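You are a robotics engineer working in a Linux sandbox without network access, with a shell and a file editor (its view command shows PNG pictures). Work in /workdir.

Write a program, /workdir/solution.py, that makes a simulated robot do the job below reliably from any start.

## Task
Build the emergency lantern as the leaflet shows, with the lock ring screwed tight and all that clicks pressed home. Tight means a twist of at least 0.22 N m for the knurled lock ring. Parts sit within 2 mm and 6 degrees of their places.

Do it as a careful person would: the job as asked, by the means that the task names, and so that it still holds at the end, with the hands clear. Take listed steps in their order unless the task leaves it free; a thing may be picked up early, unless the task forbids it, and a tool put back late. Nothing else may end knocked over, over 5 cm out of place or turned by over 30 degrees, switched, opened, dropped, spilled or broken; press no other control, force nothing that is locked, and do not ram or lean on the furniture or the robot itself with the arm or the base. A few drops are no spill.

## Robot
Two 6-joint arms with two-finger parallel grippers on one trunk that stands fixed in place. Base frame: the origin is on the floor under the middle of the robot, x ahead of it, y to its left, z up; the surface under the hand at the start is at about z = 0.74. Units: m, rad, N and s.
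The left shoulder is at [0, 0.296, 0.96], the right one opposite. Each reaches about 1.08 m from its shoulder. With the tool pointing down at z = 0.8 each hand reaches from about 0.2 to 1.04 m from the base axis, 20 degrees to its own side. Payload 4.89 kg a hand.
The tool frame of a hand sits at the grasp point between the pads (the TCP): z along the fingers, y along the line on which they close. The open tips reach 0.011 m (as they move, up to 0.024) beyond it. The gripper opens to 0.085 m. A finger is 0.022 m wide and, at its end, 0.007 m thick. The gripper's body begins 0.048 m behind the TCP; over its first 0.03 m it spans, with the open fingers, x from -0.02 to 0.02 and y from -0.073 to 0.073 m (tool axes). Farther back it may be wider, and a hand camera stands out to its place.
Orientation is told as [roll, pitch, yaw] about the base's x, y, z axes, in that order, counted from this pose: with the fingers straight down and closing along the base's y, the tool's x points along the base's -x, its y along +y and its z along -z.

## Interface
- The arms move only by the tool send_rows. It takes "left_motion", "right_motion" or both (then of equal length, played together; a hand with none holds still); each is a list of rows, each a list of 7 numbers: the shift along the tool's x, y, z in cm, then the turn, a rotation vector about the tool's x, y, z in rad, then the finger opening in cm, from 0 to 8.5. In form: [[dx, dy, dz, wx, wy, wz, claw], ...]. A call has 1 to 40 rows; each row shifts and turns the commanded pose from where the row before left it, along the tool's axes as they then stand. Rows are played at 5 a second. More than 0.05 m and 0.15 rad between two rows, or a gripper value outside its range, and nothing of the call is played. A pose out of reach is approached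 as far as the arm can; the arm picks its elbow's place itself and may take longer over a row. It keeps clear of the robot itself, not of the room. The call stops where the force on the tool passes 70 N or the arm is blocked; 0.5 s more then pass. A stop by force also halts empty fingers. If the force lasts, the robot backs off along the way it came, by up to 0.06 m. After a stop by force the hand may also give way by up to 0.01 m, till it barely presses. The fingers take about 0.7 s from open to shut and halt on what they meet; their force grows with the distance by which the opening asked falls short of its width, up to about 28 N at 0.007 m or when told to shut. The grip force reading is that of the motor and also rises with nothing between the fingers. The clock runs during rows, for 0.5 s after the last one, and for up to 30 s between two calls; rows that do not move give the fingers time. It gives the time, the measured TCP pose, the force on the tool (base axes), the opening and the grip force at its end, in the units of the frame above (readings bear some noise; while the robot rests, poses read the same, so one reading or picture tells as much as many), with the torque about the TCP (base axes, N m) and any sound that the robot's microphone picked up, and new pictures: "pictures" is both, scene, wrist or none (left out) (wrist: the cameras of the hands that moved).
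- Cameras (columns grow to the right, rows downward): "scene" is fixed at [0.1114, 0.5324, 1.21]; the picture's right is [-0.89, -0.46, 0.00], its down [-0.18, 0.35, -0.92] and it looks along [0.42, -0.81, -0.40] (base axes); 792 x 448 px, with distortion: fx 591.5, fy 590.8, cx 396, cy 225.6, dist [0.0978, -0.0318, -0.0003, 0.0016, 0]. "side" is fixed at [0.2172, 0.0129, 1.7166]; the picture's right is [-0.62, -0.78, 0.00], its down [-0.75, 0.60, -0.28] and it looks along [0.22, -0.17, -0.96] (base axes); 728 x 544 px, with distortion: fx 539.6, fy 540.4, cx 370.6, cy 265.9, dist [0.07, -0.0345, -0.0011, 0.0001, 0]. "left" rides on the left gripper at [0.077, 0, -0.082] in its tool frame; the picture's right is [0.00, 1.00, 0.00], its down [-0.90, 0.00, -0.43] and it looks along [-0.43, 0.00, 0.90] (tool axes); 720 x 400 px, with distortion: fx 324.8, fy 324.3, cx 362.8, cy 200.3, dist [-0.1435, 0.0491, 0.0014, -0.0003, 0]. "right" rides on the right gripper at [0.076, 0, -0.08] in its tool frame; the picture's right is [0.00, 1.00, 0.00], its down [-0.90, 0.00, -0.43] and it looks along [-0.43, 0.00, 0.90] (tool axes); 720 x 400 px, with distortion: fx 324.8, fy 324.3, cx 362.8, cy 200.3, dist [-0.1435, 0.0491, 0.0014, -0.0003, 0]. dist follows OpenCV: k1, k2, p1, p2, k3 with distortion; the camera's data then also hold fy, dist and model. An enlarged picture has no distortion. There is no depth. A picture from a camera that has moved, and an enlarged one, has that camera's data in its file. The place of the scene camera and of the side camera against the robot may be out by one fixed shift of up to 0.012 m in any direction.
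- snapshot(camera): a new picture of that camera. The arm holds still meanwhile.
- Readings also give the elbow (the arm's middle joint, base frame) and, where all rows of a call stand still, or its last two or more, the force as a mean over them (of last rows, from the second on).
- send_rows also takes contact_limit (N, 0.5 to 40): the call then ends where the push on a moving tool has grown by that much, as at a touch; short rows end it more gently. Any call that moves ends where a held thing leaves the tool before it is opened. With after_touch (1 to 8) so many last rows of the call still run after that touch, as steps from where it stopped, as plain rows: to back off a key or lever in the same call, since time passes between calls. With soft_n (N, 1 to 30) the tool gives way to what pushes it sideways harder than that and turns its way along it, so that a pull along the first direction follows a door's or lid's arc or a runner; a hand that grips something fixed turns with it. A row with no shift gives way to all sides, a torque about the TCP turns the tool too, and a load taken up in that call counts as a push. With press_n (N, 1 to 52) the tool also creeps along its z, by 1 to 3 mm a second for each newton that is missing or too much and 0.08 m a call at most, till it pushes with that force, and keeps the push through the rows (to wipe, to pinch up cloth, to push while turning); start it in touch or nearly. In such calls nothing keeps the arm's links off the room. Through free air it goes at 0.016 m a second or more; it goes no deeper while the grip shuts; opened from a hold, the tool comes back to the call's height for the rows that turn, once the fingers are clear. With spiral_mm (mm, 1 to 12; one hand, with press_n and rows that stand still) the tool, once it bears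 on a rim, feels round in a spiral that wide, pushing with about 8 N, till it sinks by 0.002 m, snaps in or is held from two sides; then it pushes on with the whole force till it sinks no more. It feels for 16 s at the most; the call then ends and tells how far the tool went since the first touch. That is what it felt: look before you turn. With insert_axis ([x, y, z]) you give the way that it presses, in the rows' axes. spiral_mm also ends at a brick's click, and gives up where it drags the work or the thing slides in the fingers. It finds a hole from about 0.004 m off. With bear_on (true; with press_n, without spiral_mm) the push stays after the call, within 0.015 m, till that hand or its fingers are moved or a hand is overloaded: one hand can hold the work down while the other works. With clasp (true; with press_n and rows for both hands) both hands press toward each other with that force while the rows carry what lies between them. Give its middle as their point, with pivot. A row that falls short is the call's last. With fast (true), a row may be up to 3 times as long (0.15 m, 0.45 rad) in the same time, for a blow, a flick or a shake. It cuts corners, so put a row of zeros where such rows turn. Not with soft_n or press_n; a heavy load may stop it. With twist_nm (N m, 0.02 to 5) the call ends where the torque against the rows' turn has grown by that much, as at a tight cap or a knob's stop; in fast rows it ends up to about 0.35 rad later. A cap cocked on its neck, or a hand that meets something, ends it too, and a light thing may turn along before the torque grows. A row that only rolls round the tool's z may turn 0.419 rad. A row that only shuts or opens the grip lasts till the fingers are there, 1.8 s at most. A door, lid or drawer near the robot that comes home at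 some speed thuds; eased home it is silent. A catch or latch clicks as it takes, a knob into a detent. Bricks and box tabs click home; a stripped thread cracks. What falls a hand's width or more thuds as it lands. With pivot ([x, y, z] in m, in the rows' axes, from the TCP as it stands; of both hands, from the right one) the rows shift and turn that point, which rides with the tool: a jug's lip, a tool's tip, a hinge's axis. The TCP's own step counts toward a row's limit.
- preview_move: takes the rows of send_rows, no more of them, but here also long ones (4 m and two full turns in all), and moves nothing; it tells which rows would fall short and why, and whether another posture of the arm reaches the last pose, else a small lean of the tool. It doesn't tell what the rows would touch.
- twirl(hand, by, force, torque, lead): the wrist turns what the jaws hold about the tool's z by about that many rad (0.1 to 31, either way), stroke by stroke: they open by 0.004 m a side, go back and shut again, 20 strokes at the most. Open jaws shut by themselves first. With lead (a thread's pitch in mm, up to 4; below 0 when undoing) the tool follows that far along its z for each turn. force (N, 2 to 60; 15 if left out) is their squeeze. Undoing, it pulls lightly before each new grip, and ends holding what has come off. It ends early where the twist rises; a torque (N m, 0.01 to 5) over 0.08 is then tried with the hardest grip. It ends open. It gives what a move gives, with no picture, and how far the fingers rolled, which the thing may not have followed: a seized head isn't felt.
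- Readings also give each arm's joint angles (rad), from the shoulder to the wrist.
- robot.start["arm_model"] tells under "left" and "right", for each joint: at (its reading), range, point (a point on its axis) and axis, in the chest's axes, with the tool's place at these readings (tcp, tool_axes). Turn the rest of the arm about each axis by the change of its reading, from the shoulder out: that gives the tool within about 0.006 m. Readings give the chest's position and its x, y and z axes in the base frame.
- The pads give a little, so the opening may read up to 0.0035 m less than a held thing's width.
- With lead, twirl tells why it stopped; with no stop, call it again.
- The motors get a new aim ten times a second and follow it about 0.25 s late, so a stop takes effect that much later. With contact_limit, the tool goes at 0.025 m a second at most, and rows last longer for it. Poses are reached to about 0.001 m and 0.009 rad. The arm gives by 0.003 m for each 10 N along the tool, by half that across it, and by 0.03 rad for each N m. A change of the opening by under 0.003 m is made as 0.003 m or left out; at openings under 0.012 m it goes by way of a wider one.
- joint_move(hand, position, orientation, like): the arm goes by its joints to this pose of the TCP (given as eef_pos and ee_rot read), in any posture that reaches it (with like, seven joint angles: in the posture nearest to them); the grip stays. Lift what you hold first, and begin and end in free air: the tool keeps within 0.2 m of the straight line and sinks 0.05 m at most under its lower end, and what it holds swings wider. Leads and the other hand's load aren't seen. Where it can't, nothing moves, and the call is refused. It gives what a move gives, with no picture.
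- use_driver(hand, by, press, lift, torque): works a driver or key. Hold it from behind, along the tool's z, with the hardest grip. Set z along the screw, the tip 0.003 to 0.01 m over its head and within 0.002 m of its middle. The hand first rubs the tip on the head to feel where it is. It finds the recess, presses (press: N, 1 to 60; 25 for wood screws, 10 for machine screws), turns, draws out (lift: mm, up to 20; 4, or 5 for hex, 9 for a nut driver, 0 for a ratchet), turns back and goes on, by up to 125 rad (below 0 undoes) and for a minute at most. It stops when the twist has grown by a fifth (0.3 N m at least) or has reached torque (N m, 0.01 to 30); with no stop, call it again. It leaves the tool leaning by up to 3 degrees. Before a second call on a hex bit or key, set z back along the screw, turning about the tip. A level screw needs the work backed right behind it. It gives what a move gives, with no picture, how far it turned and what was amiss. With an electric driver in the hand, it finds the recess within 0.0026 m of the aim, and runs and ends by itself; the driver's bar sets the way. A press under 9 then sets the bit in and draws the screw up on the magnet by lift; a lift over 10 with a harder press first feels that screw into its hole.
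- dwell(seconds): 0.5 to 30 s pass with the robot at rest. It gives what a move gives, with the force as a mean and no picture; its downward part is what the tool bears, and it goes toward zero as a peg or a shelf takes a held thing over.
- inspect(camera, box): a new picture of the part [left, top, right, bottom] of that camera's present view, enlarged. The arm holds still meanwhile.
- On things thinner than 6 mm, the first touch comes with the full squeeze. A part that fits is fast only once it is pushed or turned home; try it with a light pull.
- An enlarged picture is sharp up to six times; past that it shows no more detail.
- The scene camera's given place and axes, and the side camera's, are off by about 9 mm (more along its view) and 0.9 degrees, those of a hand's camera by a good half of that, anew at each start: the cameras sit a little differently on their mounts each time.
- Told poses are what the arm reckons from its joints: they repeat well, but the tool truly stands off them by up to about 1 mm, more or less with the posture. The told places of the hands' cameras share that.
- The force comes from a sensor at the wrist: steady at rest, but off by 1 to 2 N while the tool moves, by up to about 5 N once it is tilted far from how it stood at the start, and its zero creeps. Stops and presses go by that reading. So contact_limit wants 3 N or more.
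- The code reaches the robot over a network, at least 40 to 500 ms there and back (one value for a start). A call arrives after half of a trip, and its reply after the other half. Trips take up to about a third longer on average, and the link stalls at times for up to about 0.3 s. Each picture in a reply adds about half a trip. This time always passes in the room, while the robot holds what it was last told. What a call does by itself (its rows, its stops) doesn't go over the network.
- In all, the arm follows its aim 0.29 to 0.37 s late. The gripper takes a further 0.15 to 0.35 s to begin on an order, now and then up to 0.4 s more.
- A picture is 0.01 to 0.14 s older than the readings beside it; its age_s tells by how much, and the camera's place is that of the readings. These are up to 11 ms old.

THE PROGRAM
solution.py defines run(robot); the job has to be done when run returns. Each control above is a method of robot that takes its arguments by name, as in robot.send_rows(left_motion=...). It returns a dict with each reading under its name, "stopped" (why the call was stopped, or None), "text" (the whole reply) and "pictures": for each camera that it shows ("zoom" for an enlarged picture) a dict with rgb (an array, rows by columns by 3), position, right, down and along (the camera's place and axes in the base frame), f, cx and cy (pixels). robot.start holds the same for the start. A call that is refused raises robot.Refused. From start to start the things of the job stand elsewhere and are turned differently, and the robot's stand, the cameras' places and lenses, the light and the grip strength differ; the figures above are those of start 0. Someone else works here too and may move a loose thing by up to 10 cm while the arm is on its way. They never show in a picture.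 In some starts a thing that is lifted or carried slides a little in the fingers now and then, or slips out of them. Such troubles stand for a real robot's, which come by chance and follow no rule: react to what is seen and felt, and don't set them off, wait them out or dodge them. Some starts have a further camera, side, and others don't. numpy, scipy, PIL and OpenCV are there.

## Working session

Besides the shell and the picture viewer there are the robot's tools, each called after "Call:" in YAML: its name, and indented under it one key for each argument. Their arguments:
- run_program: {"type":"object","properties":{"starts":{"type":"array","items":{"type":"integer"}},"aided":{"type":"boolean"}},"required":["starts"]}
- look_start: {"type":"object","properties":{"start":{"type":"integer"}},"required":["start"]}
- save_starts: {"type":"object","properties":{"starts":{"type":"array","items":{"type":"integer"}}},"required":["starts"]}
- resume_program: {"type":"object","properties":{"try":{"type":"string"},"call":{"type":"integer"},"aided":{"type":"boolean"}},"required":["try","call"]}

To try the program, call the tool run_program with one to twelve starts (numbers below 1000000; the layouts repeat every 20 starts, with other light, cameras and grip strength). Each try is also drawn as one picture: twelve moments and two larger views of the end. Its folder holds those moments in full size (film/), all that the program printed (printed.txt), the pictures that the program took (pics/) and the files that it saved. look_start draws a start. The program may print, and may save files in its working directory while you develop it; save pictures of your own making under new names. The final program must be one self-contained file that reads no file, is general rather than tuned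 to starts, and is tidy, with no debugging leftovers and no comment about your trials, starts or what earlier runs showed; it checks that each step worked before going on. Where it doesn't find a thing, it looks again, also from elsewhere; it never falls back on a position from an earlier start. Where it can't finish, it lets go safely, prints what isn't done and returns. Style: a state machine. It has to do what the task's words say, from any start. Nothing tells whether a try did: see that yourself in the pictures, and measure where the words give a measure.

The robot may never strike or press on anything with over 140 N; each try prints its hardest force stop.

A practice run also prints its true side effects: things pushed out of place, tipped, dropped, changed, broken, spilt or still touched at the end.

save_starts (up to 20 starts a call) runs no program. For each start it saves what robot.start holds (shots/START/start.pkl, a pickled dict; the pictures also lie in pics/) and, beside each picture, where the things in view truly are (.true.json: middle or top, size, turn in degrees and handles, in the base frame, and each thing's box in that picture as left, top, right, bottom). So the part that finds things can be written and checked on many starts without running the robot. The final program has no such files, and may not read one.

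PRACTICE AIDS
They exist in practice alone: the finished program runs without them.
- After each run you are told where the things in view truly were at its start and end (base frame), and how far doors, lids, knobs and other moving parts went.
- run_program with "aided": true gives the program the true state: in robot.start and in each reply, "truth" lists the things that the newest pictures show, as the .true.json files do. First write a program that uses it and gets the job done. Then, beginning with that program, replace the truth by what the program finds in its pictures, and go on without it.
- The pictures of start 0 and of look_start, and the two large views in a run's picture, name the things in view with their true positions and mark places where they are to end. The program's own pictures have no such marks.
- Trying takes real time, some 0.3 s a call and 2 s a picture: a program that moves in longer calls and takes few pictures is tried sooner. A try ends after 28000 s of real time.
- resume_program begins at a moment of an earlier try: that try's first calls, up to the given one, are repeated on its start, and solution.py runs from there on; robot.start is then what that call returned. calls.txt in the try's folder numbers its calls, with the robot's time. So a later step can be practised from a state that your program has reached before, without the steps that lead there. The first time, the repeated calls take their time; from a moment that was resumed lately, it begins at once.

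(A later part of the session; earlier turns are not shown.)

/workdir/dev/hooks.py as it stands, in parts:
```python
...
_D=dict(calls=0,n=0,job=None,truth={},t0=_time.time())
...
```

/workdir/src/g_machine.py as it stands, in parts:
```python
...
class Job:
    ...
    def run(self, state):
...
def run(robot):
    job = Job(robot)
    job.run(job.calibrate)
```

```bash
cd /workdir; cat dev/hooks.py; cat dev/build.sh; wc -l src/*.py
```

```text
# ======== dev hooks
import pickle as _pk, os as _os, time as _time, io as _io
np.set_printoptions(suppress=True,linewidth=200,precision=1)
_D=dict(calls=0,n=0,job=None,truth={},t0=_time.time())
_log=open('log.txt','a',buffering=1); _print=print
def say(*a): _print(f"[{_D['calls']}]",*a,file=_log)
def print(*a): say('PRINT',*a); _print(*a)
def _f(v,n=1): return '['+' '.join('0' if abs(x)<.5*10**-n else f'{x:.{n}f}' for x in v)+']'
def _tw(T): return _f(np.r_[T[:3,3]*1000,np.degrees(turn_vector(T[:3,:3]))])
def _truth(name,T):
    t=[v for k,v in _D['truth'].items() if name in k.split()]
    if not t or T is None: return ''
    t=t[0]; return f"terr {_f((apply(T,PARTS[name].mesh.middle)-t['centre'])*1000,0)} tilt {np.degrees(np.arccos(min(1,T[2,2]))):.0f}/{t['tilt']} yaw {np.degrees(np.arctan2(T[1,0],T[0,0])):.0f}/{t['yaw']}"
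def note(kind,*a):
    if kind=='plan':
        p=a[0]; tilt=lambda T:np.degrees(np.arccos(np.clip(-(T@p.grip)[2,2],-1,1)))
        say(f"plan {p.arm.name} {p.purpose} cost {p.cost:.1f} w {p.width*1000:.0f} gap {p.gap*1000:.0f}/{p.room*1000:.0f} tilt {tilt(p.origin):.0f}/{tilt(p.place):.0f} grip {(p.grip[:3,3]*1000).round(1)}")
    elif not a or isinstance(a[0],str) and len(a)<3: say(kind,*a)
    elif isinstance(a[0],str):
        name,score,T,views=a[:4]; s=''
        if len(a)>4 and T is not None:
            F=a[5] if len(a)>5 else pose(apply(a[4],PARTS[name].mesh.middle)); s=f'moved {_tw(inverse(F)@T@inverse(a[4])@F)}'
        say(kind,name,f'{score:.2f}',s,_truth(name,T))
        if views and T is not None and KEEP:
            things=_D['job'].bench.things(name)
            _pk.dump(dict(name=name,T=T,before=a[4] if len(a)>4 else None,poses=dict(_D['job'].bench.poses),boards=_D['job'].bench.boards,
                views=[dict(jpg=cv2.imencode('.jpg',v.rgb,[1,97])[1],f=v.f,c=v.centre,tool=v.tool,width=v.width,mount=v.camera.mount,grey=v.camera.grey,held=[(_D['job'].part.name,h[1]) for h in v.hand[1:]]) for v in views]),open(f"v{_D['calls']:04d}_{kind}_{name}.pkl",'wb'))
    else:
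        T,arm=a[:2]; r=arm.link.reply; d=arm.tool
        say(kind,'off',_f((d-T)[:3,3]*1000),_f(np.degrees(turn_vector(d[:3,:3]@T[:3,:3].T))),'F',_f(arm.reading('wrist_force'),0),f'w {arm.width*1000:.1f}',('TOUCH' if 'as was asked' in (r['stopped'] or '') else (r['stopped'] or '')[:120]),*a[2:])
_view=View.__init__
def _vi(self,rgb,f,centre,tool,width,camera,held=()): _view(self,rgb,f,centre,tool,width,camera,held); self.width=width
View.__init__=_vi
_call=Link.call
def _c(self,control,**k):
    if _D['calls']>1400 or _time.time()-_D['t0']>CAP: raise SystemExit('dev cap')
    _D['calls']+=1; r=_call(self,control,**k)
    for t in r.get('truth',[]) if control=='inspect' else []: _D['truth'][t['name']]=t
    for l in r['text'].split('\n'):
        if any(w in l.lower() for w in('sound','click','thud','heard','slid','fell','short','crack','leant','stopped')) and 'as was asked' not in l: say('   >>',l[:200])
    if VERBOSE: open('replies.txt','a').write(f"#{_D['calls']} {control} { {a:b for a,b in k.items() if 'motion' not in a} }\n{r['text']}\n")
    return r
Link.call=_c
class _P(_pk.Pickler):
    def persistent_id(self,o):
        if isinstance(o,Part): return ('part',o.name)
        if isinstance(o,Trouble): return ('none',)
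        if isinstance(o,Link): return ('link',)
        if isinstance(o,View): return ('none',)
        if isinstance(o,np.ndarray) and o.size>100000: return ('shape',o.shape)
    def reducer_override(self,o):
        if type(o).__name__ in globals() and type(o) is globals()[type(o).__name__] and type(o).__name__ in('Job','Handling','Workshop','Bench','Arm','Camera','Plan'):
            return dict,(),None,None,iter([('__cls',type(o).__name__),*o.__dict__.items()])
        return NotImplemented
def _revive(o,memo):
    if id(o) in memo: return memo[id(o)]
    if type(o) is dict and '__cls' in o:
        n=memo[id(o)]=object.__new__(globals()[o['__cls']]); n.__dict__.update({k:_revive(v,memo) for k,v in o.items() if k!='__cls'}); return n
    if type(o) is Counter: return o
    if type(o) in(list,tuple): n=memo[id(o)]=type(o)(_revive(v,memo) for v in o); return n
    return o
def _wrap(name):
    f=getattr(Job,name)
    def g(self):
        _D['job']=self; say('==',name,self.part.name if self.part else '',f"clock {self.shop.link.reply['clock']:.0f} real {_time.time()-_D['t0']:.0f} cpu {_time.process_time():.0f}",
            )
        with open(f"s{_D['calls']:04d}_{name}.pkl",'wb') as o: _P(o).dump((self,name,_D['calls']))
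        if (name,self.part and self.part.name)==STOP: return None
        return f(self)
    g.__name__=name; setattr(Job,name,g)
for _n in STATES:
    if hasattr(Job,_n): _wrap(_n)
_run=run
def run(robot):
    for t in robot.start.get('truth',[]): _D['truth'][t['name']]=t
    if not RESUME: return _run(robot)
    link=Link(robot)
    class U(_pk.Unpickler):
        def persistent_load(self,p): return PARTS[p[1]] if p[0]=='part' else link if p[0]=='link' else None if p[0]=='none' else np.zeros(p[1],np.uint8)
    job,name,_D['calls']=U(open(RESUME,'rb')).load(); job=_revive(job,{}); _D['job']=job
    for a in job.shop.arms:
        if abs(a.limits[5,1])<3: a.limits=a.limits+[-.15,.15]; a.limits[2,0],a.limits[4]=.15,(.3,np.pi-.3)
    if not hasattr(job,'visits'):
        job.visits,job.trouble=Counter(),None
        for a in job.shop.arms: a.span=0
    if 'experiment' in globals(): return experiment(job)
    job.run(getattr(job,STATE or name))
#!/bin/bash
# build.sh final | build.sh [STOP=state,part] [RESUME=path] [EXP=file] [KEEP=0] [VERBOSE=1]
cd /workdir
if [ "$1" = final ]; then cat src/*.py | grep -v '^\s*note(' > solution.py; python3 -m py_compile solution.py; exit; fi
STOP=; STATE=; RESUME=; EXP=; KEEP=1; VERBOSE=0; CAP=2700
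for a in "$@"; do eval "$a"; done
[ -n "$RESUME" ] && RESUME=$(realpath $RESUME)
{ echo "import os; os.environ.setdefault('OMP_NUM_THREADS','1'); os.environ.setdefault('OPENBLAS_NUM_THREADS','1')"; cat src/*.py; echo; echo "STOP=tuple('$STOP'.split(',')); RESUME='$RESUME'; STATE='$STATE'; KEEP=$KEEP; VERBOSE=$VERBOSE; CAP=$CAP"
echo "STATES='calibrate survey find locate pick set_down found_base insert fasten verify recover find_lantern finish'.split()"; cat dev/hooks.py; [ -n "$EXP" ] && cat $EXP; } > solution.py
python3 -m py_compile solution.py
  222 src/a_geometry.py
  129 src/b_shapes.py
  171 src/b_table.py
  439 src/c_vision.py
  164 src/d_arm.py
  253 src/e_bench.py
  369 src/f_workshop.py
  143 src/g_machine.py
 1890 total
```

```bash
cd /workdir; python3 - <<'E'
s=open('dev/hooks.py').read()
s=s.replace("def run(robot):\n    for t in robot.start","def run(robot):\n    _D['t0']=_time.time()\n    for t in robot.start")
open('dev/hooks.py','w').write(s)
E
dev/build.sh RESUME=runs/020_start1/s0616_locate.pkl CAP=900; cat src/f_workshop.py src/g_machine.py
```

```text
# ---------------------------------------------------------------- moving and looking

class Workshop:
    """Takes the hands from place to place, looks at things, and keeps the bench up to date."""
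    SEEN = 0.4  # the score from which a part counts as found

    def __init__(self, robot):
        self.link, self.bench = Link(robot), Bench()
        self.arms = self.right, self.left = Arm(self.link, 'right'), Arm(self.link, 'left')

    @property
    def holder(self):
        return next((arm for arm in self.arms if arm.part), None)

    def park(self, arm):
        goal = hand_down(arm.base + [0.25, 0, 0.17])
        if apart(arm.tool, goal)[0] > 0.02:
            arm.glide(*Terrain(self.bench).route(arm, goal))

    def travel(self, arm, goal):
        self.park(self.left if arm is self.right else self.right)
        arm.glide(*Terrain(self.bench).route(arm, goal))

    def over(self, arm, tool, way, least):
        """The first pose with room all round on the way out from a pose."""
        tools = np.array([shifted(tool, distance * way) for distance in np.arange(least, 0.17, 0.005)])
        terrain = Terrain(self.bench)
        return tools[np.argmax(terrain.passable(arm, tools, 12, 0) * 2 + terrain.passable(arm, tools, 3, 0))]

    def withdraw(self, arm):
        arm.glide(self.over(arm, arm.tool, UP if arm.part else way_out(arm.tool), 0.02), step=0.015)

    def overview(self, arm, x, y, yaw):
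        """A picture from high over the table, for when nothing is known of it yet."""
        arm.glide(raised(arm.tool, max(0, 1.1 - arm.tool[2, 3])), hand_down([x, y, 1.13], yaw * arm.side))
        return arm.picture(box=[0, 0, 720, 400])

    def calibrate(self, arm):
        """Fits the hand's camera to its finger pads, with the table behind them."""
        attempts = []
        for y, yaw in product((-0.33, -0.22, -0.27) if arm is self.right else (0.1, 0.2, 0), (0, 0.6)):
            arm.camera = Camera()
            arm.camera.balance(self.overview(arm, 0.46, y, yaw).rgb)
            boxes = [170, 190, 570, 400], [110, 220, 340, 400], [400, 220, 630, 400]
            attempts.append((arm.camera.calibrate([arm.picture(box=box) for box in boxes]), arm.camera))
            note('calibrated', arm.name, f'{attempts[-1][0]:.2f}')
            if attempts[-1][0] > 0.72:
                break
        support, arm.camera = max(attempts, key=first)
        if support < 0.5:
            raise Trouble(f'the {arm.name} camera does not show its fingers clearly')

    def find_boards(self):
        views = [arm.picture(box=[0, 0, 720, 400]) for arm in self.arms]
        for x, yaw in ((0.56, 0), (0.4, 0), (0.5, -0.6), (None, None)):
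            self.bench.boards = boards_in(views)
            if self.bench.boards:
                return
            if x:
                views += [self.overview(self.left, x, 0.1, yaw), self.overview(self.right, x, -0.3, yaw)]
        raise Trouble('the parts boards are nowhere to be seen')

    def scan(self, arm, centre, yaws):
        """Pictures of the table round a point, from two or more sides."""
        views, terrain = [], Terrain(self.bench)
        for yaw in yaws:
            ahead = turn(yaw * UP)[:, 0]
            tools = np.array([hand_down(centre - (0.093 + short) * ahead + [0, aside, 0.259], yaw)
                              for aside in (0, 0.03, 0.06, 0.1) for short in (0, 0.04, 0.08)])
            fine = terrain.passable(arm, tools, 15)
            if fine.any():
                self.travel(arm, tools[np.argmax(fine)])
                views += [arm.picture(centre + distance * ahead + 0.01 * UP, 0.23) for distance in (-0.095, 0.085)]
        return views

    def survey(self):
        """Notes where the parts lie."""
        bench = self.bench
        right, middle, left = bench.boards[0][:3, 3], bench.gap, bench.boards[1][:3, 3]
        views = self.scan(self.right, right, (0, -1.57)) + self.scan(self.right, middle, (-0.6, 1)) + self.scan(self.left, left, (0, 1.57))
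        bench.boards = [Search(BOARD, views, []).fitted(T, (8, 4, 2, 1), [0.01, 0.01, 0.5 * MM, 0.001, 0.001, 0.05])[1] for T in bench.boards]
        for name in EASIEST_FIRST:
            centre = right if name in LAMP_PARTS else middle if name == 'chassis' else left
            score, T = self.search(PARTS[name], views).within(centre[:2] - [0.19, 0.21], centre[:2] + [0.18, 0.21], PARTS[name].rests)
            note('survey', name, score, T, [])
            if score > 0.6 * self.SEEN:
                bench.poses[name] = T

    def search(self, part, views, *without):
        return Search(part, views, self.bench.things(part.name, *without))

    def areas(self, part):
        """Yields (views, low corner, high corner): round the place where a part was last seen, then all over the bench."""
        bench = self.bench
        last = bench.poses[part.name][:3, 3] * [1, 1, 0] + TABLE * UP if part.name in bench.poses else bench.gap
        for centre, reach in ((last, 0.14), *((bench.gap + [0, y, 0], 0.21) for y in (0, -0.22, 0.22))):
            arm = self.holder or min(self.arms, key=lambda arm: norm(arm.base - centre))
            yield self.scan(arm, centre, np.array([-0.7, 0.2, 1.2]) * arm.side), centre[:2] - reach, centre[:2] + reach

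    def find(self, part):
        """Looks for a loose part: lying as usual, lying any other way, and lying on the lantern."""
        bench = self.bench
        tops = [bench.poses[name][2, 3] + height for name, height in (('chassis', 0.016), ('deck', 0.012)) if name in bench.built]
        others = tuple(side for side in SIDES if side not in part.rests)
        for views, low, high in self.areas(part):
            search, found = self.search(part, views), (0, None)
            tries = [(low, high, part.rests), (low, high, others)]
            tries += [(*(bench.poses['chassis'][:2, 3] + [[-0.07], [0.07]]), tuple(SIDES), top) for top in tops[-1:]]
            for where in tries:
                if found[0] < 1.5 * self.SEEN:
                    found = max(found, search.within(*where), key=first)
            note('find', part.name, *found, views)
            if found[0] > self.SEEN:
                bench.poses[part.name] = found[1]
                return
        raise Trouble(f'the {part.name} is nowhere to be seen')

    def find_lantern(self):
        """Looks for what is built so far, by its outermost large part."""
        bench = self.bench
        part = PARTS['shell' if 'shell' in bench.built else 'chassis']
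        before = bench.poses[part.name]
        for views, low, high in self.areas(part):
            score, T = self.search(part, views, *bench.built).within(low, high, ('bottom',), before[2, 3])
            note('lantern', part.name, score, T, views)
            if score > 0.5 * self.SEEN:
                yaw = lean_and_yaw(before[:3, :3])[1]
                yaw += wrapped(2 * (lean_and_yaw(T[:3, :3])[1] - yaw)) / 2
                bench.put(part.name, pose([*apply(T, part.middle)[:2], before[2, 3]], turn(yaw * UP)))
                return self.refit(part, views, 4 * MM, 0.05)
        raise Trouble('the lantern is nowhere to be seen')

    def viewpoints(self, arm, part, count):
        """Poses from which the hand's camera sees a part close up, from sides as different as can be."""
        point, radius = apply(self.bench.poses[part.name], part.mesh.middle), part.mesh.radius
        options = list(product(np.arange(12) * np.pi / 6, (0.35, 0), (0, 0.04, 0.09), (0, -0.07, 0.07)))
        tools = np.array([hand_down(point, yaw) @ pose(R=turn([0, -lean, 0])) @ pose([0, aside, -0.055 - radius - back])
                          for yaw, lean, back, aside in options])
        rays = unit((tools @ arm.camera.mount)[:, :3, 3] - point)
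        sight = Terrain(self.bench, part.name).room(point + rays[:, None] * np.arange(radius, 0.15, 0.005)[:, None], 2)
        costs = np.array([0.5 * (0.35 - lean) + 4 * back + 2 * abs(aside) for _, lean, back, aside in options]) + (sight.min(1) < 0)
        costs[~Terrain(self.bench).passable(arm, tools, 15)] = np.inf
        chosen = []
        for _ in range(count):
            best = np.argmin(costs + 1.5 * np.max(rays @ rays[chosen].T, axis=1, initial=0))
            if costs[best] < np.inf:
                chosen.append(best)
                costs[best] = np.inf
        rolls = arm.posture(tools)[0][:, 5]
        return tools[sorted(chosen, key=lambda k: -abs(rolls[k] - rolls[chosen].min()))]

    def picture_of(self, arm, part):
        T = arm.carried if part is arm.part else self.bench.poses[part.name]
        return arm.picture(apply(T, part.mesh.middle), 0.025 + 1.7 * part.mesh.radius)

    def locate(self, arm, part):
        """Looks at a loose part from three sides and notes how it lies."""
        views = []
        for tool in self.viewpoints(arm, part, 3):
            self.travel(arm, tool)
            views.append(self.picture_of(arm, part))
        search = self.search(part, views)
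        score, T = search.polished(search.fitted(self.bench.poses[part.name], (4, 2, 1, 0.6)), tuple(SIDES))
        note('locate', part.name, score, T, views)
        if score < self.SEEN:
            raise Missing(part)
        self.bench.poses[part.name] = T

    def refit(self, part, views, shift, yaw):
        """Notes where a part is now, which may have shifted and turned about so far, but has neither risen nor tipped."""
        search = self.search(part, views)
        score, T = search.fitted(self.bench.poses[part.name], (3, 1.5, 0.8, 0.5), (shift, shift, 0.01 * MM, 1e-4, 1e-4, yaw))
        note('refit', part.name, score, T, views, self.bench.poses[part.name])
        outline = edge_support(part.mesh, T, views, search.blockers)[0]
        note('outline', f'{outline:.2f}')
        if outline < self.SEEN:
            raise Missing(part)
        self.bench.put(part.name, T)

    def check_grip(self, arm):
        """Looks at how the part sits between the fingers, where it may have slid."""
        part = arm.part
        view = self.picture_of(arm, part)
        search, frame = self.search(part, [view]), view.tool @ pose(0.012 * UP)

        def fitted(T, slack, reaches):
            return search.judged(fit(part.mesh, T, [view], frame, slack, np.array(reaches) * MM, search.blockers))

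        firm = fitted(arm.carried, (0.12 * MM, 0.15 * MM, 0.08 * MM, 0.002, 0.003, 0.002), (1, 0.6, 0.4))
        starts = [raised(frame @ pose(R=turn([0, angle, 0])) @ inverse(frame) @ arm.carried, -drop * MM)
                  for drop in (0, 3, 7) for angle in (0, -0.1, 0.1)]
        slid = max((fitted(T, (2 * MM, 0.3 * MM, 2 * MM, 0.01, 0.06, 0.01), (2.5, 1.3, 0.7, 0.4)) for T in starts), key=first)
        note('grip', part.name, *firm, [view], arm.carried, frame)
        note('slid', part.name, *slid, [], arm.carried, frame)
        score, T = slid if slid[0] > firm[0] + 0.1 else firm
        arm.grip = inverse(T) @ view.tool


class Handling(Workshop):
    """Picks parts up, sets them down and fits them."""
    HOME = 2.3 * MM  # how far over its seat a part may feel to be and still count as home
    TIGHT = 0.42  # the twist that the ring is tightened with, in N m

    def pick(self, part, plan):
        arm, poses = plan.arm, self.bench.poses
        arm.opening = min(plan.width + 2 * plan.gap, WIDE_OPEN)
        way = way_out(plan.origin @ plan.grip)
        self.travel(arm, self.over(arm, plan.origin @ plan.grip, way, 0.03))
        self.refit(part, [self.picture_of(arm, part)], 2 * MM, 1e-4 if part.ways == ROUND else 0.01)
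        tool = poses[part.name] @ plan.grip
        arm.aim(shifted(tool, (norm((arm.tool - tool)[:3, 3]) - 8 * MM) * way))
        arm.feel(tool, 5, 4 * MM)
        note('reach', tool, arm)
        if norm((arm.tool - tool)[:3, 3]) > 3 * MM:
            raise Trouble(f'the fingers met something on the way to the {part.name}')
        off = twist(inverse(tool) @ arm.tool) * [1, 0, 1, 0, 1, 0]
        arm.set_opening(0)
        note('closed', tool, arm)
        narrowest = part.size.min() if plan.purpose == 'shift' else plan.width
        if not narrowest - 4 * MM < arm.width < plan.width + 1.5 * MM:
            raise Trouble(f'the fingers did not close on the {part.name}')
        arm.part, arm.grip, arm.span = part, plan.grip @ pose(off[:3], turn(off[3:])), arm.width
        del poses[part.name]
        arm.feel(raised(arm.aimed, 0.015), 15, 3 * MM)
        arm.glide(self.over(arm, arm.tool, UP, 0.02))
        if plan.purpose != 'shift':
            self.check_grip(arm)

    def unload(self, arm):
        """Notes that the hand holds its part no longer."""
        self.bench.poses[arm.part.name], arm.part = arm.carried, None

    def release(self, arm, room):
        self.unload(arm)
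        arm.set_opening(arm.width + 2 * room)
        self.withdraw(arm)

    def set_down(self, plan):
        arm = plan.arm
        self.travel(arm, self.over(arm, plan.place @ arm.grip, UP, 0.03))
        if plan.purpose != 'shift':
            self.check_grip(arm)
        arm.aim(raised(plan.place @ arm.grip, 12 * MM))
        arm.feel(raised(plan.place @ arm.grip, -4 * MM), 3, MM)
        note('down', plan.place @ arm.grip, arm)
        self.release(arm, plan.room)

    def push(self, arm, level, force):
        """Pushes straight down with that force; returns how far above a level the hand comes to rest."""
        arm.feel(raised(arm.aimed, level - arm.aimed[2, 3] - 3 * MM - 0.4 * MM * force), force, 1.5 * MM)
        note('push', raised(arm.aimed, level - arm.aimed[2, 3]), arm, force)
        return arm.tool[2, 3] - level

    def insert(self, plan, way):
        """Puts the part in the hand into its seat, turned that way round."""
        arm, part = plan.arm, plan.arm.part
        host = PARTS[part.host]

        def goal(height=0.):
            return raised(self.bench.seat(part) @ way @ arm.grip, height)

        hover = self.over(arm, goal(), UP, part.entry + 0.02)
        outlook = shifted(hover, 0.05 * UP - 0.03 * hover[:3, 0] * [1, 1, 0])
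        self.travel(arm, outlook if Terrain(self.bench).passable(arm, outlook[None], 12)[0] else hover)
        self.refit(host, [self.picture_of(arm, host)], 3 * MM, 0.04)
        self.check_grip(arm)
        arm.aim(goal(hover[2, 3] - goal()[2, 3]))
        for _ in range(3):
            arm.aim(goal(part.entry + 4 * MM))
            before = arm.carried
            self.check_grip(arm)
            if apart(before, arm.carried)[0] < 0.6 * MM:
                break
        note('aim', goal(), arm)
        level = goal()[2, 3]
        self.push(arm, level, 5)
        if self.push(arm, level, 10) > part.loose + self.HOME:
            arm.send([np.zeros(6)] * 2, press_n=10, spiral_mm=3, insert_axis=(-arm.tool[2, :3]).tolist())
            note('spiral', goal(), arm)
            if self.push(arm, level, 10) > part.loose + self.HOME:
                raise Trouble(f'the {part.name} does not go into its seat')
        self.release(arm, plan.room)
        self.bench.poses[part.name] = self.bench.seat(part) @ way

    def handiest(self, options):
        """Of lists of tool poses, one that an arm reaches in full, and that arm."""
        terrain = Terrain(self.bench)
        found = [(abs(arm.posture(tools)[0][:, 5]).max() + 5 * apart(arm.tool, tools[0])[0], arm, tools)
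                 for tools in options for arm in self.arms if terrain.reachable(arm, np.vstack([tools, raised(tools, 0.06)])).all()]
        if not found:
            raise Trouble('no hand gets at the lantern')
        return min(found, key=first)[1:]

    def press(self, part):
        """Presses on a part with the finger tips until it has clicked and sinks no further."""
        height, opening = np.array(part.press) * MM
        seat, terrain = self.bench.seat(part), Terrain(self.bench, part.name)
        fingers, body = hand_points(round(opening / MM), round(opening / MM))
        yaws = np.arange(4) * np.pi / 2 if opening == 0 else (0, np.pi)
        for aside in np.array([0, 3, 6]) * MM * np.sign(part.seat[0, 3]):
            tools = np.array([seat @ hand_down([aside, 0, height + tip_of(opening)], yaw) for yaw in yaws])
            tools = tools[terrain.clears(raised(tools, 2 * MM), fingers, 2, 0) & terrain.clears(tools, body, 3, MM)]
            if len(tools):
                break
        arm, (tool,) = self.handiest(tools[:, None])
        arm.opening = opening
        self.travel(arm, self.over(arm, tool, UP, part.loose + 0.02))
        arm.aim(raised(tool, part.loose + 6 * MM))
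        proud = self.push(arm, tool[2, 3], 4)
        if not -self.HOME < proud < part.loose + self.HOME + MM:
            raise Trouble(f'the {part.name} does not lie in its seat')
        for force in (24, 24, 32, 38):
            before, proud = proud, self.push(arm, tool[2, 3], force)
            if self.link.clicks and proud < self.HOME and before - proud < 0.6 * MM:
                break
        self.withdraw(arm)
        if proud > self.HOME or not self.link.clicks:
            raise Trouble(f'the {part.name} does not click home')

    def screw(self, ring):
        """Turns the ring down in strokes that miss the fuse holder, bearing on it so that the lantern stays put."""
        seat, width, stroke = self.bench.seat(ring), ring.size[0], 1.4
        sweeps = [np.array([seat @ hand_down((5 * MM + tip_of(width)) * UP, middle + share * stroke) for share in (0.5, 0, -0.5)])
                  for middle in (0, np.pi)]
        arm, (start, _, _) = self.handiest(sweeps)
        arm.opening = width + 10 * MM
        self.travel(arm, self.over(arm, start, UP, 0.03))
        arm.aim(raised(start, 0.02))
        if arm.feel(start, 5, 4 * MM):
            raise Trouble('the fingers met something on the way to the ring')
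        for _ in range(18):
            arm.aim(start)
            tight = arm.reading('moment')[2] + self.TIGHT
            arm.set_opening(0)
            if abs(arm.width - width) > 3.5 * MM:
                raise Trouble('the fingers did not close on the ring')
            arm.send([np.zeros(6)] * 3, press_n=14)
            arm.send([[0, 0, 0, 0, 0, stroke / 20]] * 20, press_n=14, twist_nm=0.15)
            # A stop by twist turns the hand back a little, so the last degrees go in short steps without one.
            for _ in range(10):
                note('stroke', start, arm, arm.reading('moment')[2])
                if arm.reading('moment')[2] > tight or apart(arm.tool, start)[1] > stroke - 0.05:
                    break
                arm.send([[0, 0, 0, 0, 0, 0.02]] * 2 + [np.zeros(6)] * 2, press_n=14)
            done = arm.reading('moment')[2] > tight
            arm.set_opening(width + 10 * MM)
            if done:
                return self.withdraw(arm)
        raise Trouble('the ring does not get tight')

    def verify(self, arm, part):
        """Looks from two sides at whether a part sits in its seat."""
        host = PARTS[part.host]
        views, wide, arm.opening = [], [], WIDE_OPEN
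        for tool in self.viewpoints(arm, part, 2):
            self.travel(arm, tool)
            views.append(self.picture_of(arm, part))
            wide.append(self.picture_of(arm, host))
        self.refit(host, wide, 3 * MM, 0.04)
        expected, search = self.bench.poses[part.name], self.search(part, views)
        score, T = search.fitted(expected, (1.5, 1, 0.6), np.repeat([0.6 * MM, 0.01], 3))
        note('seated', part.name, score, T, views, expected)
        outline = edge_support(part.mesh, T, views, search.blockers)[0]
        note('outline', f'{outline:.2f}')
        note('free', part.name, *search.fitted(expected, (4, 2, 1, 0.5)), [], expected)
        if outline < 0.3:
            raise Trouble(f'the {part.name} does not sit in its seat')


# ---------------------------------------------------------------- the job

class Job:
    """The state machine. Each state is a method that returns the next state."""
    PATIENCE = 9  # how often a state may be entered for the sake of one part

    def __init__(self, robot):
        self.shop = Handling(robot)
        self.bench = self.shop.bench
        self.part, self.plan, self.way, self.attempts = None, None, None, 0
        self.visits, self.trouble = Counter(), None

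    def run(self, state):
        while state:
            self.visits[state.__name__, self.part] += 1
            if self.visits[state.__name__, self.part] > self.PATIENCE:
                state = self.finish
            try:
                state = state()
            except Trouble as trouble:
                print(f'{state.__name__}: {trouble}')
                self.trouble, state = trouble, self.recover

    def calibrate(self):
        for arm in (self.shop.left, self.shop.right):
            self.shop.calibrate(arm)
        return self.survey

    def survey(self):
        self.shop.find_boards()
        self.shop.survey()
        return self.choose

    def choose(self):
        self.part = next((part for name, part in PARTS.items() if name not in self.bench.built), None)
        if self.part is None:
            return self.finish
        return self.locate if self.part.name in self.bench.poses else self.find

    def find(self):
        self.shop.find(self.part)
        return self.locate

    def locate(self):
        self.shop.locate(Planner(self.bench, self.shop.arms, self.part).plan().arm, self.part)
        return self.pick

    def pick(self):
        self.plan, self.attempts = Planner(self.bench, self.shop.arms, self.part).plan(), 0
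        note('plan', self.plan)
        self.way = inverse(self.bench.seat(self.part)) @ self.plan.place
        self.shop.link.clicks = 0
        self.shop.pick(self.part, self.plan)
        return self.deliver

    def deliver(self):
        self.attempts += 1
        if self.attempts > 3:
            self.plan.place, self.plan.room, self.plan.purpose = self.plan.origin, self.plan.gap, 'shift'
        return self.insert if self.plan.purpose == 'fit' and self.part.host else self.set_down

    def set_down(self):
        self.shop.set_down(self.plan)
        return {'fit': self.found_base, 'regrip': self.locate, 'shift': self.find}[self.plan.purpose]

    def found_base(self):
        """The chassis stands where the lantern is to be built."""
        self.shop.locate(self.plan.arm, self.part)
        T = self.bench.poses[self.part.name]
        lean, yaw = lean_and_yaw(T[:3, :3])
        if norm(lean) > 0.05 or apart(T, self.plan.place)[0] > 0.02:
            raise Trouble('the chassis does not stand in its place')
        self.bench.poses[self.part.name] = pose([*T[:2, 3], TABLE], turn(yaw * UP))
        self.bench.built.append(self.part.name)
        return self.choose

    def insert(self):
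        self.shop.insert(self.plan, self.way)
        self.bench.built.append(self.part.name)
        return self.fasten

    def fasten(self):
        if self.part.press:
            self.shop.press(self.part)
        elif self.part.name == 'ring':
            self.shop.screw(self.part)
        return self.verify

    def verify(self):
        self.shop.verify(self.plan.arm, self.part)
        return self.choose

    def recover(self):
        """Gets the hands out of the way, and decides what to look for or to do again."""
        shop, bench, part = self.shop, self.bench, self.part
        if part is None:
            return self.calibrate
        missing = self.trouble.part if isinstance(self.trouble, Missing) else None
        for arm in shop.arms:
            if arm.part and (arm.slipped or arm.part is missing):
                shop.unload(arm)
            if not arm.part and not arm.opening:
                arm.set_opening(arm.width + 5 * MM)
            if not Terrain(bench).passable(arm, arm.tool[None], 10, 0)[0]:
                shop.withdraw(arm)
        if missing not in (None, part):
            return self.find_lantern
        return self.resume

    def find_lantern(self):
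        self.shop.find_lantern()
        return self.resume

    def resume(self):
        if self.shop.holder:
            return self.deliver
        if self.part.name not in self.bench.built:
            return self.find
        if self.visits['fasten', self.part] < 2:
            return self.fasten
        self.bench.built.remove(self.part.name)
        return self.locate

    def finish(self):
        """Lets go of whatever is still held, clears the hands away, and tells what is left undone."""
        shop = self.shop
        try:
            if shop.holder:
                self.plan.place, self.plan.room, self.plan.purpose = self.plan.origin, self.plan.gap, 'shift'
                shop.set_down(self.plan)
            for arm in shop.arms if self.bench.boards else ():
                shop.park(arm)
        except Trouble as trouble:
            print(f'finish: {trouble}')
        undone = list(PARTS)[list(PARTS).index(self.part.name):] if self.part else [] if self.bench.built else list(PARTS)
        print('Not fitted: ' + ', '.join(undone) if undone else 'The lantern is built.')


def run(robot):
    job = Job(robot)
    job.run(job.calibrate)
```

Call:
resume_program:
  try: "020_start1"
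  call: 616
  aided: true

```text
start 1: the program ran to its end; ended at 1482 s after 80 calls; force stops 0; side effects: none; picture: runs/022_start1/film.png
truly, at the start (base frame, m): lantern chassis middle [0.609, -0.173, 0.755], turned 168.0 degrees; blue battery block middle [0.689, 0.165, 0.764], turned -122.0 degrees; red driver card middle [0.59, 0.032, 0.767], turned -94.0 degrees; rocker switch panel middle [0.56, 0.098, 0.762], turned -135.0 degrees; charging jack panel middle [0.576, 0.152, 0.762], turned -79.0 degrees; finned diode block middle [0.481, -0.293, 0.759], turned -135.0 degrees; lamp reflector middle [0.553, -0.287, 0.755], turned 41.0 degrees; white diffuser dome middle [0.57, -0.349, 0.773], turned -90.0 degrees; lantern relay middle [0.459, 0.027, 0.756], turned -28.0 degrees; slotted lantern shell middle [0.695, 0.047, 0.775], turned 140.0 degrees; lantern deck middle [0.66, -0.357, 0.762], turned -90.0 degrees; knurled lock ring middle [0.623, -0.479, 0.751], turned 70.0 degrees; orange dimmer knob middle [0.554, -0.408, 0.753], turned 179.0 degrees; yellow lantern fuse middle [0.548, -0.518, 0.744], turned 130.0 degrees; lantern handle middle [0.725, -0.357, 0.794], turned -90.0 degrees; lantern lamp parts board middle [0.605, -0.357, 0.75], turned -90.0 degrees
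truly, at the end (base frame, m): lantern chassis middle [0.537, -0.131, 0.755], turned 0.0 degrees; rocker switch panel middle [0.507, -0.158, 0.79], turned 0.0 degrees; charging jack panel middle [0.567, -0.157, 0.79], turned 0.0 degrees; white diffuser dome middle [0.537, -0.13, 0.848], turned -66.0 degrees; slotted lantern shell middle [0.537, -0.131, 0.777], turned 0.0 degrees; lantern deck middle [0.537, -0.131, 0.817], turned 0.0 degrees; knurled lock ring middle [0.537, -0.131, 0.821], turned -175.0 degrees; orange dimmer knob middle [0.579, -0.131, 0.824], turned -167.0 degrees; yellow lantern fuse middle [0.494, -0.131, 0.832], turned -180.0 degrees; lantern handle middle [0.537, -0.131, 0.863], turned 0.0 degrees
The lantern is built.
```

```bash
cd /workdir; head -120 runs/022_start1/log.txt | cut -c1-190
```

```text
[616] == locate knob clock 1305 real 0 cpu 1
[623] locate knob 0.86  terr [0 0 1] tilt 0/0 yaw -180/179.0
[623] == pick knob clock 1329 real 23 cpu 4
[623] plan right fit cost 2.3 w 18 gap 7/4 tilt 0/1 grip [ 0.  0. 33.]
[625] refit knob 0.81 moved [0.2 0.1 0 0 0 0] terr [0 0 1] tilt 0/0 yaw -180/179.0
[625] outline 0.87
[627] reach off [0.5 0 -0.8] [0 0 -0.2] F [0 0 1] w 32.0 
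[628] closed off [0.6 0 -0.7] [0 -0.1 -0.2] F [0 0 2] w 17.7 
[631] grip knob 0.79 moved [0 0 0 0 0.1 0] terr [0 0 1] tilt 0/1 yaw -180/178.0
[631] slid knob 0.79 moved [-0.1 0 -0.1 -0.2 0.9 0] terr [0 0 1] tilt 1/1 yaw -180/178.0
[631] == insert knob clock 1346 real 37 cpu 5
[633] refit deck 0.47 moved [-0.7 0.1 0 0 0 0.4] terr [0 0 3] tilt 1/0 yaw 0/0.0
[633] outline 0.87
[634] grip knob 0.79 moved [0 0 0 0 0.1 0] terr [0 0 1] tilt 1/0 yaw -165/-167.0
[634] slid knob 0.80 moved [-0.4 0 0.4 -0.2 0.6 0] terr [0 0 1] tilt 1/0 yaw -165/-167.0
[639] grip knob 0.24 moved [0 0 0 0 0 0] terr [1 0 2] tilt 0/0 yaw -165/-167.0
[639] slid knob 0.27 moved [-1.3 0 1.0 0.1 2.3 0] terr [1 0 1] tilt 2/0 yaw -165/-167.0
[639] aim off [-0.2 -0.2 13.0] [0.1 -0.1 -0.2] F [0 0 1] w 17.7 
[640] push off [0 0 1.3] [0 0 -0.1] F [0 0 2] w 17.7 TOUCH 5
[641] push off [0 0 1.3] [0.1 0 -0.1] F [0 0 2] w 17.7 TOUCH 10
[643] == fasten knob clock 1367 real 62 cpu 6
[646] push off [0 0 0.8] [0 0.2 0.1] F [0 0 2] w 0.0 TOUCH 4
[647]    >> heard: snap, pop
[647] push off [0 0 -0.2] [0 0.1 0.1] F [0 0 4] w 0.0 TOUCH 24
[648]    >> heard: snap
[648] push off [0 0 -0.2] [0 0.1 0.1] F [0 0 4] w 0.0 TOUCH 24
[649] == verify knob clock 1381 real 83 cpu 6
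[655] refit deck 0.48 moved [0.3 0 0 0 0 0] terr [0 0 3] tilt 1/0 yaw 0/0.0
[655] outline 0.63
[655] seated knob 0.75 moved [-0.2 -0.1 0 -0.1 -0.2 0.2] terr [0 0 1] tilt 1/0 yaw -164/-167.0
[655] outline 0.86
[655] free knob 0.75 moved [-0.1 0.2 0 1.1 -0.8 6.7] terr [0 0 1] tilt 2/0 yaw -158/-167.0
[655] == locate handle clock 1393 real 94 cpu 7
[662] locate handle 0.63  terr [0 0 0] tilt 0/0 yaw -90/-90.0
[662] == pick handle clock 1413 real 113 cpu 10
[662] plan right fit cost 0.3 w 13 gap 7/7 tilt 0/1 grip [  0.    0.  106.3]
[664] refit handle 0.61 moved [0 -0.4 0 0 0 0] terr [0 0 0] tilt 0/0 yaw -90/-90.0
[664] outline 0.86
[666] reach off [0.1 -0.6 0.1] [-0.1 0.2 0.3] F [0 0 1] w 27.3 
[667] closed off [0.1 -0.6 0.2] [-0.1 0.3 -0.2] F [0 0 1] w 14.0 
[670] grip handle 0.42 moved [0.1 -0.1 0 0 0.2 -0.1] terr [0 0 0] tilt 0/0 yaw -90/-90.0
[670] slid handle 0.41 moved [0.7 0 -1.0 -0.4 0.2 -0.2] terr [0 1 1] tilt 0/0 yaw -90/-90.0
[670] == insert handle clock 1429 real 128 cpu 11
[672] refit deck 0.57 moved [-0.2 0.3 0 0 0 -0.1] terr [0 0 3] tilt 1/0 yaw 0/0.0
[672] outline 0.83
[673] grip handle 0.41 moved [0 0 0 0.1 0.1 0] terr [0 0 0] tilt 0/0 yaw 0/0.0
[673] slid handle 0.44 moved [0.2 -0.1 1.6 0.1 0 0.1] terr [0 0 -2] tilt 0/0 yaw 0/0.0
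[677] grip handle 0.41 moved [0 0.1 0 0 0 -0.1] terr [0 -1 0] tilt 0/0 yaw 1/0.0
[677] slid handle 0.44 moved [0.6 0.1 -1.5 -0.1 -0.3 -0.3] terr [-1 0 1] tilt 0/0 yaw 1/0.0
[677] aim off [0.2 0.1 13.8] [0 0.1 0.2] F [0 0 0] w 14.0 
[678] push off [0 0 0.5] [0 0 0.1] F [1 0 2] w 14.0 TOUCH 5
[679] push off [0 0 0.5] [0.1 0 0.1] F [0 0 2] w 14.0 TOUCH 10
[681] == fasten handle clock 1450 real 156 cpu 13
[686] push off [0 0 1.7] [-0.1 0 0] F [0 0 2] w 0.0 TOUCH 4
[687]    >> heard: snap
[687] push off [0 0 0.4] [-0.1 0 0] F [1 0 2] w 0.0 TOUCH 24
[688] push off [0 0 0.4] [-0.1 0 0] F [0 0 3] w 0.0 TOUCH 24
[689] == verify handle clock 1466 real 178 cpu 13
[695] refit deck 0.61 moved [0.4 -0.1 0 0 0 0.1] terr [0 0 3] tilt 2/0 yaw 0/0.0
[695] outline 0.76
[695] seated handle 0.64 moved [-0.1 -0.2 0.2 -0.2 -0.4 0.2] terr [0 0 0] tilt 4/0 yaw 1/0.0
[695] outline 0.78
[695] free handle 0.64 moved [0 -0.2 0.2 -0.2 -0.4 0.2] terr [0 0 0] tilt 4/0 yaw 1/0.0
[695] == finish  clock 1478 real 190 cpu 14
[696] PRINT The lantern is built.
```

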